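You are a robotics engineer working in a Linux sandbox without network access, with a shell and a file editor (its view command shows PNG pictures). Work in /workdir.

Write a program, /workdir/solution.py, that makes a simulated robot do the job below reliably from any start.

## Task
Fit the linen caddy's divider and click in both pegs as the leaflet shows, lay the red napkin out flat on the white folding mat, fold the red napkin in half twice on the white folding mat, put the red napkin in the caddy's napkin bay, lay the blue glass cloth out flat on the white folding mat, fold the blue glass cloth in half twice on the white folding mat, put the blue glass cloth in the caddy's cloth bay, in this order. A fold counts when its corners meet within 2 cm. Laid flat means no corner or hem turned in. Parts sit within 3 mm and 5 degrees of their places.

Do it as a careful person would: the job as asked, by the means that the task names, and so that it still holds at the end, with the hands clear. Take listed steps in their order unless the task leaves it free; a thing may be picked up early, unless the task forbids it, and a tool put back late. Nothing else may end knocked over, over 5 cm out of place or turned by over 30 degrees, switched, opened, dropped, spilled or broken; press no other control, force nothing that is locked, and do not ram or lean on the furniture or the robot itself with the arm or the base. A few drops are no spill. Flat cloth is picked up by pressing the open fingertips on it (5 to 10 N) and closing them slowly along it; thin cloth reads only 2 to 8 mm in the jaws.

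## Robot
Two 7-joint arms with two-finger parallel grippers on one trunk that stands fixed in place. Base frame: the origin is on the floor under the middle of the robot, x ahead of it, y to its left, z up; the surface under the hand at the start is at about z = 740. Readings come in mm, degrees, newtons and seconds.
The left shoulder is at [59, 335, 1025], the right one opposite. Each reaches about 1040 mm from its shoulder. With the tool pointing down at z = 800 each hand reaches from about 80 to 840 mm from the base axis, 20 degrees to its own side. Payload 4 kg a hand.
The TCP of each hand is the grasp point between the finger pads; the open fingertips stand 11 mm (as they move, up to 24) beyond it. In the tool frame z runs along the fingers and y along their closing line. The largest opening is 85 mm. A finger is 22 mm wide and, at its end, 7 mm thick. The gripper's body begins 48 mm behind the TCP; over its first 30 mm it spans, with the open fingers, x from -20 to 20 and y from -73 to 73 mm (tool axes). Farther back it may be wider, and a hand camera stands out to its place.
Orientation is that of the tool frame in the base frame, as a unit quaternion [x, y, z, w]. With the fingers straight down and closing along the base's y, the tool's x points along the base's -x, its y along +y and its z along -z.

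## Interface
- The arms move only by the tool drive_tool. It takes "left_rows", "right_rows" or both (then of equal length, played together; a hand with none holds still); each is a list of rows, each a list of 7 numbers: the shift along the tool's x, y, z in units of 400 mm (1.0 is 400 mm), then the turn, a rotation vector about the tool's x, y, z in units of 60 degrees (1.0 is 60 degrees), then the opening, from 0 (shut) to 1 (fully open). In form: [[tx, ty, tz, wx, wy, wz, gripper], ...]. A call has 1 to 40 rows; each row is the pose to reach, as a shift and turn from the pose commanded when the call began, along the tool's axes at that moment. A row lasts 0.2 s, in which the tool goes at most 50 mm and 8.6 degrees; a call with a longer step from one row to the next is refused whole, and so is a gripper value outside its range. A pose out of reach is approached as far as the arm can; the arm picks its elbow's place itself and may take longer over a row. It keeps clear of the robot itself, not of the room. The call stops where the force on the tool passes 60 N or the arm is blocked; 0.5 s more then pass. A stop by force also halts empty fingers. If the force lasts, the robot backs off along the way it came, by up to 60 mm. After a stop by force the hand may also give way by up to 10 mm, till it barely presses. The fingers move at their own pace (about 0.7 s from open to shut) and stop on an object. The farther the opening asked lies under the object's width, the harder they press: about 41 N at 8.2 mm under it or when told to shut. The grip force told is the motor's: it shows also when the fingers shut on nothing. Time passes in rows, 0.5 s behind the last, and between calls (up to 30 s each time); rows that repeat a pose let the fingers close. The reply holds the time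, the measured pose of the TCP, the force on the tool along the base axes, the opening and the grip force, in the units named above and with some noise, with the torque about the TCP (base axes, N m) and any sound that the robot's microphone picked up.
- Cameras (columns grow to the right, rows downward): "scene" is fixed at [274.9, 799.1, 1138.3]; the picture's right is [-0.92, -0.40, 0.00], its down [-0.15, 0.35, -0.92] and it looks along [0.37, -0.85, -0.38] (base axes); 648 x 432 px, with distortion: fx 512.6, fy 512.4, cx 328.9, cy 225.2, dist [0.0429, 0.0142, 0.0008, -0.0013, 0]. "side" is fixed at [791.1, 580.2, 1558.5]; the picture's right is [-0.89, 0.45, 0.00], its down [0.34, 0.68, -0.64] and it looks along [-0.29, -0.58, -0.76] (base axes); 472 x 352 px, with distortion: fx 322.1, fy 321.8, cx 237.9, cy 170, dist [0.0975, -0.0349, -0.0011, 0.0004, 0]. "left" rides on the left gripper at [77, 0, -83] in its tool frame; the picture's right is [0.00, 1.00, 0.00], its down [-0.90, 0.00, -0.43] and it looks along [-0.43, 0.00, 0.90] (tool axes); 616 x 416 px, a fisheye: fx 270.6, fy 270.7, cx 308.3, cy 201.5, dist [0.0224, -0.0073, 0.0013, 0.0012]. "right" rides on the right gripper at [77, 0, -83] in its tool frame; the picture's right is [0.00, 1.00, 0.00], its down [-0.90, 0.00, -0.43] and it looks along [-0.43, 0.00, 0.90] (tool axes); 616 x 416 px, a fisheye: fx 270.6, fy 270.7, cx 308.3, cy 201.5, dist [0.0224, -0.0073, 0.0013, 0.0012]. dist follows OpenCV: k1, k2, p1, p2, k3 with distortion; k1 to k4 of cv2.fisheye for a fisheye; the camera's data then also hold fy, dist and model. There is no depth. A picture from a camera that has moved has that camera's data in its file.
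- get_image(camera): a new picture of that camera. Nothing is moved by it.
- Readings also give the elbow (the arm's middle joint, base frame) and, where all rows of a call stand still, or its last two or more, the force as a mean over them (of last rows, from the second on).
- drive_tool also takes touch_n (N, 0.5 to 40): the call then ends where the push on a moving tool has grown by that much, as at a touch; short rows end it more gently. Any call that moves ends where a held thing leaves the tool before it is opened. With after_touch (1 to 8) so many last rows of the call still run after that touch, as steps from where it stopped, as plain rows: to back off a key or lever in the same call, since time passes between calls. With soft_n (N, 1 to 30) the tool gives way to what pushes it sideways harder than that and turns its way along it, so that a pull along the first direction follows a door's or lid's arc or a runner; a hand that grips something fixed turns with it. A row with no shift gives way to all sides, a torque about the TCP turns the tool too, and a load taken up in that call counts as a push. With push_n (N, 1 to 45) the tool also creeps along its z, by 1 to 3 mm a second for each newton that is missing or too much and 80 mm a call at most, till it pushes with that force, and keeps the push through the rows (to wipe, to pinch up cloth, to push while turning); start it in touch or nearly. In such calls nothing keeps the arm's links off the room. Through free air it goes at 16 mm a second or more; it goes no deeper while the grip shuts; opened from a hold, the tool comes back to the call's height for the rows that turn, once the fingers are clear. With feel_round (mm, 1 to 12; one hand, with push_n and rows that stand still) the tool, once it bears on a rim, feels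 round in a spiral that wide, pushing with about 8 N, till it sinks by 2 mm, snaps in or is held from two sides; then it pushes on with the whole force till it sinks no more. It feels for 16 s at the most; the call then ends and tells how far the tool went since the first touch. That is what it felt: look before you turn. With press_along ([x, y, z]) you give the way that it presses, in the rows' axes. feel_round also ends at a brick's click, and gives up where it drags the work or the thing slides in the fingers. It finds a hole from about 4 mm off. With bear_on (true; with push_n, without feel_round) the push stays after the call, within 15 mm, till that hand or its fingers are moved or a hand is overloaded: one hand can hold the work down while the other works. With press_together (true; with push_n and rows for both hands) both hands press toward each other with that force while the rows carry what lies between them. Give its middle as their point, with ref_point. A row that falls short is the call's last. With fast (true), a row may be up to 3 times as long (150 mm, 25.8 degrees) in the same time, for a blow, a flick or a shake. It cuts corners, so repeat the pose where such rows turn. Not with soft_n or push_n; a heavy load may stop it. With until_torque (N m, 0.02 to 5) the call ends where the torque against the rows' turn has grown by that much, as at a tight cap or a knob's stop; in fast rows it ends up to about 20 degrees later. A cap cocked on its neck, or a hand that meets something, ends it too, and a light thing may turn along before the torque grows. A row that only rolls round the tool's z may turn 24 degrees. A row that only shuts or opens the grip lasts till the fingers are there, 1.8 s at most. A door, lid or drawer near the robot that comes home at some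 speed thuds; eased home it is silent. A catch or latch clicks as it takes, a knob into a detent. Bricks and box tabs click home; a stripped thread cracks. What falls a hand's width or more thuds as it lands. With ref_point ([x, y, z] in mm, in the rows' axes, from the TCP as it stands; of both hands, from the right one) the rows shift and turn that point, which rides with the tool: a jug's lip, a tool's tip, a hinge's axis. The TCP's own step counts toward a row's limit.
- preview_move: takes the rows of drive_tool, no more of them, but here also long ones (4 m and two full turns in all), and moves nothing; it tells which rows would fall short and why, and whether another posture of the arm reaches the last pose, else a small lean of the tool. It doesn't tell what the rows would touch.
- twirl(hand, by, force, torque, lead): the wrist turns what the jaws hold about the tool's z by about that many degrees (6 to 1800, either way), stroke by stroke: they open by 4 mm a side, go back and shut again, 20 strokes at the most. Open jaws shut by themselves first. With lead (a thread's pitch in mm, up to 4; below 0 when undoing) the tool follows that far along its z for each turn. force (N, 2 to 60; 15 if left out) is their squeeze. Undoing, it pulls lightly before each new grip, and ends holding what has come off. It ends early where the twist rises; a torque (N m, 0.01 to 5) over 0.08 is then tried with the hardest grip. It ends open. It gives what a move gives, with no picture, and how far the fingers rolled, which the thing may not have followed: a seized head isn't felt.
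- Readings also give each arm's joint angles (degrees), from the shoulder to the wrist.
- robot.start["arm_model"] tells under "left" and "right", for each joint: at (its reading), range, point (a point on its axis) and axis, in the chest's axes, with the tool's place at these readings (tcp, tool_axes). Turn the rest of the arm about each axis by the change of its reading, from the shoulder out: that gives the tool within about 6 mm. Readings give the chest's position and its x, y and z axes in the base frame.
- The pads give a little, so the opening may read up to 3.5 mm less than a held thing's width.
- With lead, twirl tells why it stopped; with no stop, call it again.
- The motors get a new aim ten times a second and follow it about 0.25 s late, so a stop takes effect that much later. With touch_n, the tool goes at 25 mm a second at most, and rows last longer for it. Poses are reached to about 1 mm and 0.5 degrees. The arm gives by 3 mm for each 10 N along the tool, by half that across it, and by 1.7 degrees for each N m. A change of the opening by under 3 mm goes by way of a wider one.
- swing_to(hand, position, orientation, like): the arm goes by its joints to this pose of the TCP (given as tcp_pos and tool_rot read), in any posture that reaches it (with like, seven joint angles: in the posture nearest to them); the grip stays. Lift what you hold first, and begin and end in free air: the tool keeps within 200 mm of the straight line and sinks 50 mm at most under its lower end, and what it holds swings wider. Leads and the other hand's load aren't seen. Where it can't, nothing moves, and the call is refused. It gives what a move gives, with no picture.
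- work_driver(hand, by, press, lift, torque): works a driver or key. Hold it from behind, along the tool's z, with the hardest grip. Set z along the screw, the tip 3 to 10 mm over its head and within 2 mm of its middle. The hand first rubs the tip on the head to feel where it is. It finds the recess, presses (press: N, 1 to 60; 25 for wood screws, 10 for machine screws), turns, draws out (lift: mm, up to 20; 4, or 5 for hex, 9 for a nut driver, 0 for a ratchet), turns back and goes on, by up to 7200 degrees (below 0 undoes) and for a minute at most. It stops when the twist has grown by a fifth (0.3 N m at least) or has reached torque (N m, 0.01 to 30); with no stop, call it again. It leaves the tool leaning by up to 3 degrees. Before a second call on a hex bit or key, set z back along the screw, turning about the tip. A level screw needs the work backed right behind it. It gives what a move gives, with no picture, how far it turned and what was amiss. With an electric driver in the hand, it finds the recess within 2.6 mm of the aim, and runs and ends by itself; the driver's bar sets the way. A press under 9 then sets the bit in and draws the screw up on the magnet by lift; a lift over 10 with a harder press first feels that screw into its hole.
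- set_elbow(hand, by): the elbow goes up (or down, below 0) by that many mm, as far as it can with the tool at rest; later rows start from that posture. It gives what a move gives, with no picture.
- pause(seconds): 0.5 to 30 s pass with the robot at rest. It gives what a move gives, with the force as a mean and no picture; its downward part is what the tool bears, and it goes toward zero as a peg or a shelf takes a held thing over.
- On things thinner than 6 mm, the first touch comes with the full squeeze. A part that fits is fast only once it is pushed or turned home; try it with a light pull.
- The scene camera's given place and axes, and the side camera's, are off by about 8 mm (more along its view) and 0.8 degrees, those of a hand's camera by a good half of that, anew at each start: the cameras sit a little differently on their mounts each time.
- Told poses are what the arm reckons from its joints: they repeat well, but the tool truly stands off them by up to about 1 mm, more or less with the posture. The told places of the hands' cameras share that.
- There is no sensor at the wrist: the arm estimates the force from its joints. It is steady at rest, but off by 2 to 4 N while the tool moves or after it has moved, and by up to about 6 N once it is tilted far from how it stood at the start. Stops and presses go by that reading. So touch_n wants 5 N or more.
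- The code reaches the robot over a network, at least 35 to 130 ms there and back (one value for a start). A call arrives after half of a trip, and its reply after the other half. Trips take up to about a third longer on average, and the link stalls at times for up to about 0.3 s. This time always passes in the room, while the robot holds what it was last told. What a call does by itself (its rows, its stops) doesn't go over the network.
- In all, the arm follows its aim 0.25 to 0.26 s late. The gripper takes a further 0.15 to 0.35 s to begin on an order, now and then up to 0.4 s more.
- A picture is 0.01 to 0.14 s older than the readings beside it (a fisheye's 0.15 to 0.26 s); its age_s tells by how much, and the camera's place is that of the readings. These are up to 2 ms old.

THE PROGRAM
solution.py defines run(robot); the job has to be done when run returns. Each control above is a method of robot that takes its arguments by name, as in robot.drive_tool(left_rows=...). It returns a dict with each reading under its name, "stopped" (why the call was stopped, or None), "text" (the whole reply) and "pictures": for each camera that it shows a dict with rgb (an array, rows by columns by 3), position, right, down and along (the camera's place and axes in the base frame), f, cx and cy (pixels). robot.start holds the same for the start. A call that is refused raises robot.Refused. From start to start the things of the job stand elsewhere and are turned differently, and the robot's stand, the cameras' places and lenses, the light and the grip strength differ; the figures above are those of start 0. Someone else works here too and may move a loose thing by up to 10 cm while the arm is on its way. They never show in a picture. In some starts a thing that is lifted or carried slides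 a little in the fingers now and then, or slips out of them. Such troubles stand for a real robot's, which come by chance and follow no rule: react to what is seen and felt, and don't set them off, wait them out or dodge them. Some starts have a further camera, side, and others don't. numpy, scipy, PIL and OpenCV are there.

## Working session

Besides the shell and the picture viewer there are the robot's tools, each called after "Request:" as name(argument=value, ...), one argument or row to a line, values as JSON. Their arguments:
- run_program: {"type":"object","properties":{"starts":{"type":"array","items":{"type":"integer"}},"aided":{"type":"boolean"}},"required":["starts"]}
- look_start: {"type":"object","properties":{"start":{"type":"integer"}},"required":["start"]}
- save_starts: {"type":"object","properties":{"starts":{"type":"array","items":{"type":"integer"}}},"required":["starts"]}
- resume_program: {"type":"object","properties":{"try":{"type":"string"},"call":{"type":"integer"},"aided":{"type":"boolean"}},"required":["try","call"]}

Start 0 reads:
time_s: 0.0
left_tcp_pos: [518.3, 161.0, 1013.4]
left_tool_rot: [0.0, 1.0, -0.001, 0.0]
left_contact_force: [0.0, 0.0, 0.0]
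left_wrist_torque: [0.0, 0.0, 0.0]
left_opening: 85.3
left_grasp_force: 0.0
left_joint angles: [-6.2, 33.0, -45.7, 77.6, 23.3, 79.0, 140.9]
left_elbow: [283.0, 362.1, 1379.9]
right_tcp_pos: [433.0, -329.4, 1069.0]
right_tool_rot: [0.001, 1.0, 0.0, 0.001]
right_contact_force: [0.0, 0.0, 0.0]
right_wrist_torque: [0.0, 0.0, 0.0]
right_opening: 85.3
right_grasp_force: 0.0
right_joint angles: [120.5, -35.6, 82.8, 94.2, 35.3, 90.7, 141.1]
right_elbow: [190.8, -531.0, 1371.0]
chest position: [0.0, 0.0, 1024.7]
chest axes: [[1.0, 0.0004, 0.0], [-0.0004, 1.0, 0.0], [0.0, 0.0, 1.0]]
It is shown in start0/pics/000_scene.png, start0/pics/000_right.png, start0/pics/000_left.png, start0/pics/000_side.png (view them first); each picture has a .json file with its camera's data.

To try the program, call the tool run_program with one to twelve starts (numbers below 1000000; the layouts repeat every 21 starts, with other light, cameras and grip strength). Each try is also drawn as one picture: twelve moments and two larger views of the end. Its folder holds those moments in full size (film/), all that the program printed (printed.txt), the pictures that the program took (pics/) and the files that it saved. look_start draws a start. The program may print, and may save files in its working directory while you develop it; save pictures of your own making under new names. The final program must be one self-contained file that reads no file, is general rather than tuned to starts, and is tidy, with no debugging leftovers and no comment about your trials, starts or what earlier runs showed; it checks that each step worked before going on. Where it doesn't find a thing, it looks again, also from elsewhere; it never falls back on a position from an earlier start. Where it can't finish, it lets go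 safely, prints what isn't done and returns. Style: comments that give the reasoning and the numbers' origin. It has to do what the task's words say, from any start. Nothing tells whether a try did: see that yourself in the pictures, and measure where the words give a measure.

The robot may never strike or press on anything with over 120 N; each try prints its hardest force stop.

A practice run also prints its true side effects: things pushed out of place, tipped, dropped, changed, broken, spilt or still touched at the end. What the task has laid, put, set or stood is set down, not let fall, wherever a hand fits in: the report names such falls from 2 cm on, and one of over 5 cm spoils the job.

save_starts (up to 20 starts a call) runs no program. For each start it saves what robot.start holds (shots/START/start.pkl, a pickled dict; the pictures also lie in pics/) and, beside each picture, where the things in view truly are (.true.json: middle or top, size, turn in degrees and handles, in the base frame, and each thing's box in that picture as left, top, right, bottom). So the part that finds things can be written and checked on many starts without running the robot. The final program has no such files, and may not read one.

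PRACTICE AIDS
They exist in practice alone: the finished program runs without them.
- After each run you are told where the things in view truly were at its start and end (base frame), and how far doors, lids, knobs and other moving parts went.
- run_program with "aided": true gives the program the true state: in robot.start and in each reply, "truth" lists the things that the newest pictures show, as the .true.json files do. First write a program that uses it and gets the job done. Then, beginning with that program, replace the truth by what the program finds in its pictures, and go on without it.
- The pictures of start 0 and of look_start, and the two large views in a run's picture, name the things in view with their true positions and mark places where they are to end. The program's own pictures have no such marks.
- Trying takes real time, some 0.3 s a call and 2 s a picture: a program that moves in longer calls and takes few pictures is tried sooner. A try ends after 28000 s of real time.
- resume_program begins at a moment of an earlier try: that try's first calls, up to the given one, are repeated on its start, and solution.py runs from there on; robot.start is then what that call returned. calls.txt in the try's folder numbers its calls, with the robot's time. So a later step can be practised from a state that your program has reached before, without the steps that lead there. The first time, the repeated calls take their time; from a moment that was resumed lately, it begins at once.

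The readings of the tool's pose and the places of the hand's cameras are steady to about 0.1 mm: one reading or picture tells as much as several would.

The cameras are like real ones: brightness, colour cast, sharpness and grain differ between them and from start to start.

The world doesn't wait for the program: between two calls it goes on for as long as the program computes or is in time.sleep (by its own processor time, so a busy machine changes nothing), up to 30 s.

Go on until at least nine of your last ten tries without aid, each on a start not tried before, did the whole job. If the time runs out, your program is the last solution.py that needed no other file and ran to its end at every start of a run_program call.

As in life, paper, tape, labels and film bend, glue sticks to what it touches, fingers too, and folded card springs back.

```bash
cd /workdir; ls -laR . | head -50; nproc; free -g; python3 -c "import cv2, numpy, scipy; print(cv2.__version__, numpy.__version__, scipy.__version__)"; python3 --version
```

```text
.:
total 16
drwxr-xr-x  4 agent agent 4096 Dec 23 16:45 .
drwxr-xr-x 22 root  root  4096 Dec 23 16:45 ..
drwxr-xr-x  2 agent agent 4096 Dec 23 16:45 pics
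drwxr-xr-x  3 agent agent 4096 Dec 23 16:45 start0

./pics:
total 8
drwxr-xr-x 2 agent agent 4096 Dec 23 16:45 .
drwxr-xr-x 4 agent agent 4096 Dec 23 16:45 ..

./start0:
total 12
drwxr-xr-x 3 agent agent 4096 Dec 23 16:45 .
drwxr-xr-x 4 agent agent 4096 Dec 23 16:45 ..
drwxr-xr-x 2 agent agent 4096 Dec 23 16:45 pics

./start0/pics:
total 1360
drwxr-xr-x 2 agent agent   4096 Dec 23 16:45 .
drwxr-xr-x 3 agent agent   4096 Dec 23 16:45 ..
-rw-r--r-- 1 agent agent    266 Jan  1  1970 000_left.json
-rw-r--r-- 1 agent agent 365071 Jan  1  1970 000_left.png
-rw-r--r-- 1 agent agent    270 Jan  1  1970 000_right.json
-rw-r--r-- 1 agent agent 360052 Jan  1  1970 000_right.png
-rw-r--r-- 1 agent agent    275 Jan  1  1970 000_scene.json
-rw-r--r-- 1 agent agent 396771 Jan  1  1970 000_scene.png
-rw-r--r-- 1 agent agent    275 Jan  1  1970 000_side.json
-rw-r--r-- 1 agent agent 239093 Jan  1  1970 000_side.png
2
               total        used        free      shared  buff/cache   available
Mem:               3           0           3           0           0           3
Swap:              0           0           0
4.12.0 2.3.5 1.16.1
Python 3.13.15
```

View /workdir/start0/pics/000_scene.png

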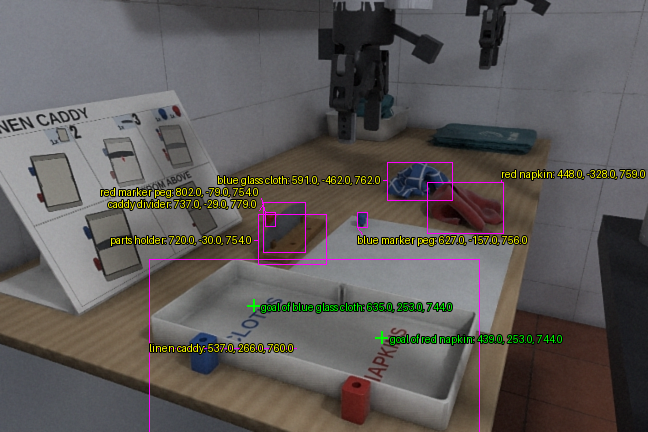

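View /workdir/start0/pics/000_right.png

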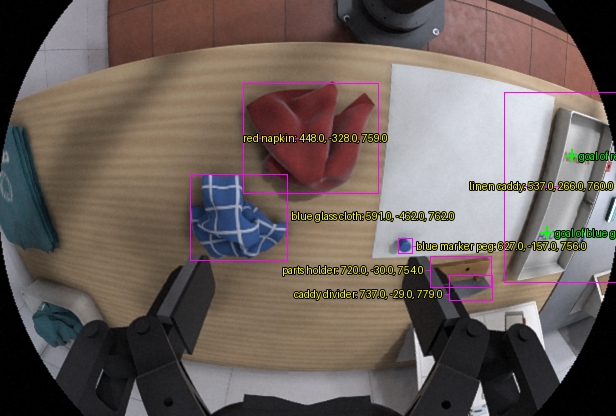

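View /workdir/start0/pics/000_left.png

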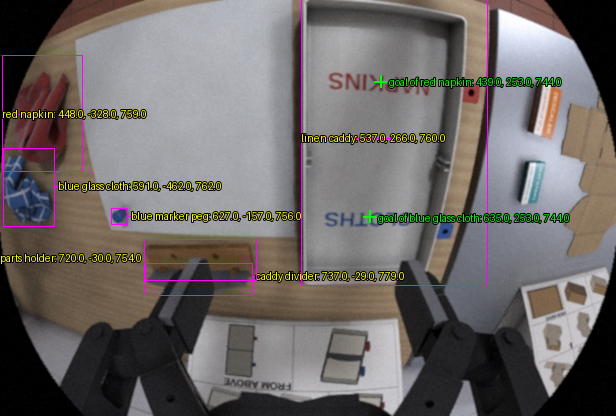

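View /workdir/start0/pics/000_side.png

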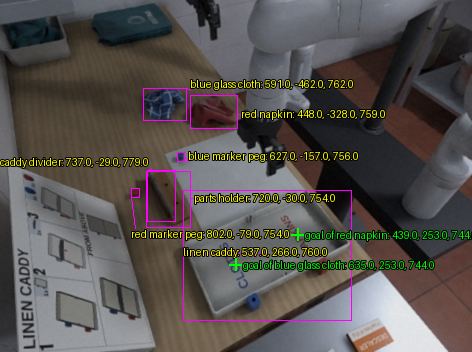

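Request:
save_starts(
  starts=[0,1,2,3,4,5,6,7,8,9,10,11,12,13,14,15,16,17,18,19],
)

```text
shots/0: start.pkl, pics/000_scene.true.json, pics/000_right.true.json, pics/000_left.true.json, pics/000_side.true.json
shots/1: start.pkl, pics/000_scene.true.json, pics/000_right.true.json, pics/000_left.true.json, pics/000_side.true.json
shots/2: start.pkl, pics/000_scene.true.json, pics/000_right.true.json, pics/000_left.true.json, pics/000_side.true.json
shots/3: start.pkl, pics/000_scene.true.json, pics/000_right.true.json, pics/000_left.true.json, pics/000_side.true.json
shots/4: start.pkl, pics/000_scene.true.json, pics/000_right.true.json, pics/000_left.true.json, pics/000_side.true.json
shots/5: start.pkl, pics/000_scene.true.json, pics/000_right.true.json, pics/000_left.true.json, pics/000_side.true.json
shots/6: start.pkl, pics/000_scene.true.json, pics/000_right.true.json, pics/000_left.true.json, pics/000_side.true.json
shots/7: start.pkl, pics/000_scene.true.json, pics/000_right.true.json, pics/000_left.true.json, pics/000_side.true.json
shots/8: start.pkl, pics/000_scene.true.json, pics/000_right.true.json, pics/000_left.true.json, pics/000_side.true.json
shots/9: start.pkl, pics/000_scene.true.json, pics/000_right.true.json, pics/000_left.true.json, pics/000_side.true.json
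shots/10: start.pkl, pics/000_scene.true.json, pics/000_right.true.json, pics/000_left.true.json, pics/000_side.true.json
shots/11: start.pkl, pics/000_scene.true.json, pics/000_right.true.json, pics/000_left.true.json, pics/000_side.true.json
shots/12: start.pkl, pics/000_scene.true.json, pics/000_right.true.json, pics/000_left.true.json, pics/000_side.true.json
shots/13: start.pkl, pics/000_scene.true.json, pics/000_right.true.json, pics/000_left.true.json, pics/000_side.true.json
shots/14: start.pkl, pics/000_scene.true.json, pics/000_right.true.json, pics/000_left.true.json, pics/000_side.true.json
shots/15: start.pkl, pics/000_scene.true.json, pics/000_right.true.json, pics/000_left.true.json, pics/000_side.true.json
shots/16: start.pkl, pics/000_scene.true.json, pics/000_right.true.json, pics/000_left.true.json, pics/000_side.true.json
shots/17: start.pkl, pics/000_scene.true.json, pics/000_right.true.json, pics/000_left.true.json, pics/000_side.true.json
shots/18: start.pkl, pics/000_scene.true.json, pics/000_right.true.json, pics/000_left.true.json, pics/000_side.true.json
shots/19: start.pkl, pics/000_scene.true.json, pics/000_right.true.json, pics/000_left.true.json, pics/000_side.true.json
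```

```bash
cd /workdir; cat start0/pics/*.json; ls -R shots | head -40
```

```text
{"position": [442.0, 160.4, 1096.5], "right": [-0.0001, 1.0, -0.002], "down": [0.9024, 0.001, 0.431], "along": [0.431, -0.0018, -0.9024], "f": 270.6, "cx": 308.3, "cy": 201.5, "fy": 270.7, "dist": [0.0224, -0.0073, 0.0013, 0.0012], "model": "fisheye", "age_s": 0.19}{"position": [356.2, -329.5, 1150.9], "right": [0.0006, 1.0, 0.0007], "down": [0.9018, -0.0009, 0.4323], "along": [0.4323, 0.0004, -0.9018], "f": 270.6, "cx": 308.3, "cy": 201.5, "fy": 270.7, "dist": [0.0224, -0.0073, 0.0013, 0.0012], "model": "fisheye", "age_s": 0.183}{"position": [274.9, 799.1, 1138.3], "right": [-0.9154, -0.4025, 0.0], "down": [-0.1545, 0.3514, -0.9234], "along": [0.3717, -0.8453, -0.3838], "f": 512.6, "cx": 328.9, "cy": 225.2, "fy": 512.4, "dist": [0.0429, 0.0142, 0.0008, -0.0013, 0], "model": "radial", "age_s": 0.022}{"position": [791.1, 580.2, 1558.5], "right": [-0.8926, 0.4508, 0.0], "down": [0.3446, 0.6823, -0.6448], "along": [-0.2907, -0.5755, -0.7644], "f": 322.1, "cx": 237.9, "cy": 170.0, "fy": 321.8, "dist": [0.0975, -0.0349, -0.0011, 0.0004, 0], "model": "radial", "age_s": 0.051}shots:
0
1
10
11
12
13
14
15
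16
17
18
19
2
3
4
5
6
7
8
9

shots/0:
pics
start.pkl

shots/0/pics:
000_left.json
000_left.png
000_left.true.json
000_right.json
000_right.png
000_right.true.json
000_scene.json
000_scene.png
000_scene.true.json
000_side.json
000_side.png
000_side.true.json
```

```bash
cd /workdir; cat shots/0/pics/000_scene.true.json; echo; python3 -c "
import pickle
d=pickle.load(open('shots/0/start.pkl','rb'))
for k,v in d.items():
    if k=='pictures':
        for c,p in v.items(): print(c,{a:(b if a!='rgb' else b.shape) for a,b in p.items()})
    else: print(k,repr(v))
"
```

```text
{"time_s": 0.0, "things": [{"name": "caddy divider", "centre": [737.0, -29.0, 779.0], "size": [188.0, 4.0, 50.0], "yaw": -86.0, "tilt": 0, "foot_top_z": [754.0, 804.0], "box": [263, 202, 305, 252]}, {"name": "red marker peg", "centre": [802.0, -79.0, 754.0], "size": [22.0, 22.0, 28.0], "yaw": -17.0, "tilt": 0, "foot_top_z": [740.0, 768.0], "box": [265, 212, 275, 226]}, {"name": "blue marker peg", "centre": [627.0, -157.0, 756.0], "size": [22.0, 22.0, 28.0], "yaw": 151.0, "tilt": 0, "foot_top_z": [742.0, 770.0], "box": [357, 212, 367, 227]}, {"name": "red napkin", "centre": [448.0, -328.0, 759.0], "corners": [[380.0, -400.0, 758.0], [487.0, -404.0, 741.0], [522.0, -301.0, 759.0], [391.0, -232.0, 744.0]], "top_z": 813.0, "own_corners": [[470.0, -340.0, 741.0], [373.0, -248.0, 741.0], [367.0, -292.0, 741.0], [442.0, -376.0, 741.0]], "lies_open": 0.25, "box": [427, 182, 503, 233]}, {"name": "white folding mat", "top": [498.0, -35.0, 742.0], "size": [350.0, 344.0], "yaw": 90.0}, {"name": "caddy's napkin bay", "top": [439.0, 253.0, 744.0], "size": [184.0, 184.0], "yaw": 90.0}, {"name": "blue glass cloth", "centre": [591.0, -462.0, 762.0], "corners": [[499.0, -493.0, 751.0], [572.0, -537.0, 745.0], [658.0, -461.0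, 741.0], [593.0, -367.0, 750.0]], "top_z": 821.0, "own_corners": [[521.0, -461.0, 743.0], [561.0, -524.0, 741.0], [643.0, -514.0, 741.0], [577.0, -440.0, 741.0]], "lies_open": 0.23, "box": [387, 162, 452, 200]}, {"name": "caddy's cloth bay", "top": [635.0, 253.0, 744.0], "size": [184.0, 184.0], "yaw": 90.0}, {"name": "linen caddy", "centre": [537.0, 266.0, 760.0], "size": [392.0, 223.0, 40.0], "yaw": 0.0, "tilt": 0, "foot_top_z": [740.0, 780.0], "box": [149, 259, 479, 433]}, {"name": "parts holder", "centre": [720.0, -30.0, 754.0], "size": [200.0, 60.0, 28.0], "yaw": -86.0, "tilt": 0, "foot_top_z": [740.0, 768.0], "box": [258, 214, 326, 264]}]}
stopped None
text 'time_s: 0.0\nleft_tcp_pos: [518.3, 161.0, 1013.4]\nleft_tool_rot: [0.0, 1.0, -0.001, 0.0]\nleft_contact_force: [0.0, 0.0, 0.0]\nleft_wrist_torque: [0.0, 0.0, 0.0]\nleft_opening: 85.3\nleft_grasp_force: 0.0\nleft_joint angles: [-6.2, 33.0, -45.7, 77.6, 23.3, 79.0, 140.9]\nleft_elbow: [283.0, 362.1, 1379.9]\nright_tcp_pos: [433.0, -329.4, 1069.0]\nright_tool_rot: [0.001, 1.0, 0.0, 0.001]\nright_contact_force: [0.0, 0.0, 0.0]\nright_wrist_torque: [0.0, 0.0, 0.0]\nright_opening: 85.3\nright_grasp_force: 0.0\nright_joint angles: [120.5, -35.6, 82.8, 94.2, 35.3, 90.7, 141.1]\nright_elbow: [190.8, -531.0, 1371.0]\nchest position: [0.0, 0.0, 1024.7]\nchest axes: [[1.0, 0.0004, 0.0], [-0.0004, 1.0, 0.0], [0.0, 0.0, 1.0]]'
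time_s 0.0
left_tcp_pos [518.3, 161.0, 1013.4]
left_tool_rot [0.0, 1.0, -0.001, 0.0]
left_contact_force [0.0, 0.0, 0.0]
left_wrist_torque [0.0, 0.0, 0.0]
left_opening 85.3
left_grasp_force 0.0
left_joint angles [-6.2, 33.0, -45.7, 77.6, 23.3, 79.0, 140.9]
left_elbow [283.0, 362.1, 1379.9]
right_tcp_pos [433.0, -329.4, 1069.0]
right_tool_rot [0.001, 1.0, 0.0, 0.001]
right_contact_force [0.0, 0.0, 0.0]
right_wrist_torque [0.0, 0.0, 0.0]
right_opening 85.3
right_grasp_force 0.0
right_joint angles [120.5, -35.6, 82.8, 94.2, 35.3, 90.7, 141.1]
right_elbow [190.8, -531.0, 1371.0]
chest position [0.0, 0.0, 1024.7]
chest axes [[1.0, 0.0004, 0.0], [-0.0004, 1.0, 0.0], [0.0, 0.0, 1.0]]
scene {'position': array([ 274.9,  799.1, 1138.3]), 'right': array([-0.9154, -0.4025,  0.    ]), 'down': array([-0.1545,  0.3514, -0.9234]), 'along': array([ 0.3717, -0.8453, -0.3838]), 'f': 512.6, 'cx': 328.9, 'cy': 225.2, 'fy': 512.4, 'dist': array([ 0.0429,  0.0142,  0.0008, -0.0013,  0.    ]), 'model': 'radial', 'age_s': 0.022, 'rgb': (432, 648, 3)}
right {'position': array([ 356.2, -329.5, 1150.9]), 'right': array([6.e-04, 1.e+00, 7.e-04]), 'down': array([ 9.018e-01, -9.000e-04,  4.323e-01]), 'along': array([ 4.323e-01,  4.000e-04, -9.018e-01]), 'f': 270.6, 'cx': 308.3, 'cy': 201.5, 'fy': 270.7, 'dist': array([ 0.0224, -0.0073,  0.0013,  0.0012]), 'model': 'fisheye', 'age_s': 0.183, 'rgb': (416, 616, 3)}
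left {'position': array([ 442. ,  160.4, 1096.5]), 'right': array([-1.e-04,  1.e+00, -2.e-03]), 'down': array([0.9024, 0.001 , 0.431 ]), 'along': array([ 0.431 , -0.0018, -0.9024]), 'f': 270.6, 'cx': 308.3, 'cy': 201.5, 'fy': 270.7, 'dist': array([ 0.0224, -0.0073,  0.0013,  0.0012]), 'model': 'fisheye', 'age_s': 0.19, 'rgb': (416, 616, 3)}
side {'position': array([ 791.1,  580.2, 1558.5]), 'right': array([-0.8926,  0.4508,  0.    ]), 'down': array([ 0.3446,  0.6823, -0.6448]), 'along': array([-0.2907, -0.5755, -0.7644]), 'f': 322.1, 'cx': 237.9, 'cy': 170.0, 'fy': 321.8, 'dist': array([ 0.0975, -0.0349, -0.0011,  0.0004,  0.    ]), 'model': 'radial', 'age_s': 0.051, 'rgb': (352, 472, 3)}
arm_model {'left': {'at': [-6.19, 32.96, -45.7, 77.57, 23.28, 78.97, 140.86], 'range': [[-175.0, 175.0], [-126.0, 126.0], [-175.0, 175.0], [2.0, 145.0], [-175.0, 175.0], [-117.0, 117.0], [-175.0, 175.0]], 'point': [[60.0, 330.0, -128.4], [59.4, 335.3, 0.0], [172.5, 354.0, 176.5], [283.0, 361.5, 355.5], [438.2, 227.3, 318.3], [518.7, 161.5, 298.1], [518.5, 161.0, 130.7]], 'axis': [[0.0, 0.0, -1.0], [-0.1079, 0.9942, 0.0], [0.5408, 0.0587, 0.8391], [0.5217, 0.7591, -0.3894], [0.7607, -0.6205, -0.1905], [0.6319, 0.7751, -0.0016], [-0.0003, -0.0018, -1.0]], 'slides': [False, False, False, False, False, False, False], 'tcp': [518.5, 160.8, -11.4], 'tool_axes': [[-1.0, 0.0008, 0.0003], [0.0008, 1.0, -0.0018], [-0.0003, -0.0018, -1.0]]}, 'right': {'at': [120.53, -35.6, 82.8, 94.22, 35.29, 90.66, 141.08], 'range': [[-175.0, 175.0], [-126.0, 126.0], [-175.0, 175.0], [2.0, 145.0], [-175.0, 175.0], [-117.0, 117.0], [-175.0, 175.0]], 'point': [[60.0, -330.0, -128.4], [64.6, -327.3, 0.0], [132.3, -429.5, 171.1], [191.2, -531.0, 345.8], [350.3, -396.3, 352.2], [432.7, -329.7, 353.6], [432.7, -329.4,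 186.1]], 'axis': [[0.0, 0.0, 1.0], [-0.8614, -0.5079, 0.0], [-0.2956, 0.5014, -0.8131], [-0.5178, 0.6312, 0.5775], [-0.7789, -0.6271, -0.013], [-0.6271, 0.7789, -0.0002], [-0.0012, -0.0007, 1.0]], 'slides': [False, False, False, False, False, False, False], 'tcp': [432.9, -329.3, 44.1], 'tool_axes': [[-1.0, 0.0014, -0.0012], [0.0014, 1.0, 0.0007], [0.0012, 0.0007, -1.0]]}}
```

Request:
save_starts(
  starts=[20,21,22,23,24,25,26,27,28,29,30,31,32,33,34,35,36,37,38,39],
)

```text
shots/20: start.pkl, pics/000_scene.true.json, pics/000_right.true.json, pics/000_left.true.json, pics/000_side.true.json
shots/21: start.pkl, pics/000_scene.true.json, pics/000_right.true.json, pics/000_left.true.json, pics/000_side.true.json
shots/22: start.pkl, pics/000_scene.true.json, pics/000_right.true.json, pics/000_left.true.json, pics/000_side.true.json
shots/23: start.pkl, pics/000_scene.true.json, pics/000_right.true.json, pics/000_left.true.json, pics/000_side.true.json
shots/24: start.pkl, pics/000_scene.true.json, pics/000_right.true.json, pics/000_left.true.json, pics/000_side.true.json
shots/25: start.pkl, pics/000_scene.true.json, pics/000_right.true.json, pics/000_left.true.json, pics/000_side.true.json
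shots/26: start.pkl, pics/000_scene.true.json, pics/000_right.true.json, pics/000_left.true.json, pics/000_side.true.json
shots/27: start.pkl, pics/000_scene.true.json, pics/000_right.true.json, pics/000_left.true.json, pics/000_side.true.json
shots/28: start.pkl, pics/000_scene.true.json, pics/000_right.true.json, pics/000_left.true.json, pics/000_side.true.json
shots/29: start.pkl, pics/000_scene.true.json, pics/000_right.true.json, pics/000_left.true.json, pics/000_side.true.json
shots/30: start.pkl, pics/000_scene.true.json, pics/000_right.true.json, pics/000_left.true.json, pics/000_side.true.json
shots/31: start.pkl, pics/000_scene.true.json, pics/000_right.true.json, pics/000_left.true.json, pics/000_side.true.json
shots/32: start.pkl, pics/000_scene.true.json, pics/000_right.true.json, pics/000_left.true.json, pics/000_side.true.json
shots/33: start.pkl, pics/000_scene.true.json, pics/000_right.true.json, pics/000_left.true.json, pics/000_side.true.json
shots/34: start.pkl, pics/000_scene.true.json, pics/000_right.true.json, pics/000_left.true.json, pics/000_side.true.json
shots/35: start.pkl, pics/000_scene.true.json, pics/000_right.true.json, pics/000_left.true.json, pics/000_side.true.json
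shots/36: start.pkl, pics/000_scene.true.json, pics/000_right.true.json, pics/000_left.true.json, pics/000_side.true.json
shots/37: start.pkl, pics/000_scene.true.json, pics/000_right.true.json, pics/000_left.true.json, pics/000_side.true.json
shots/38: start.pkl, pics/000_scene.true.json, pics/000_right.true.json, pics/000_left.true.json, pics/000_side.true.json
shots/39: start.pkl, pics/000_scene.true.json, pics/000_right.true.json, pics/000_left.true.json, pics/000_side.true.json
```

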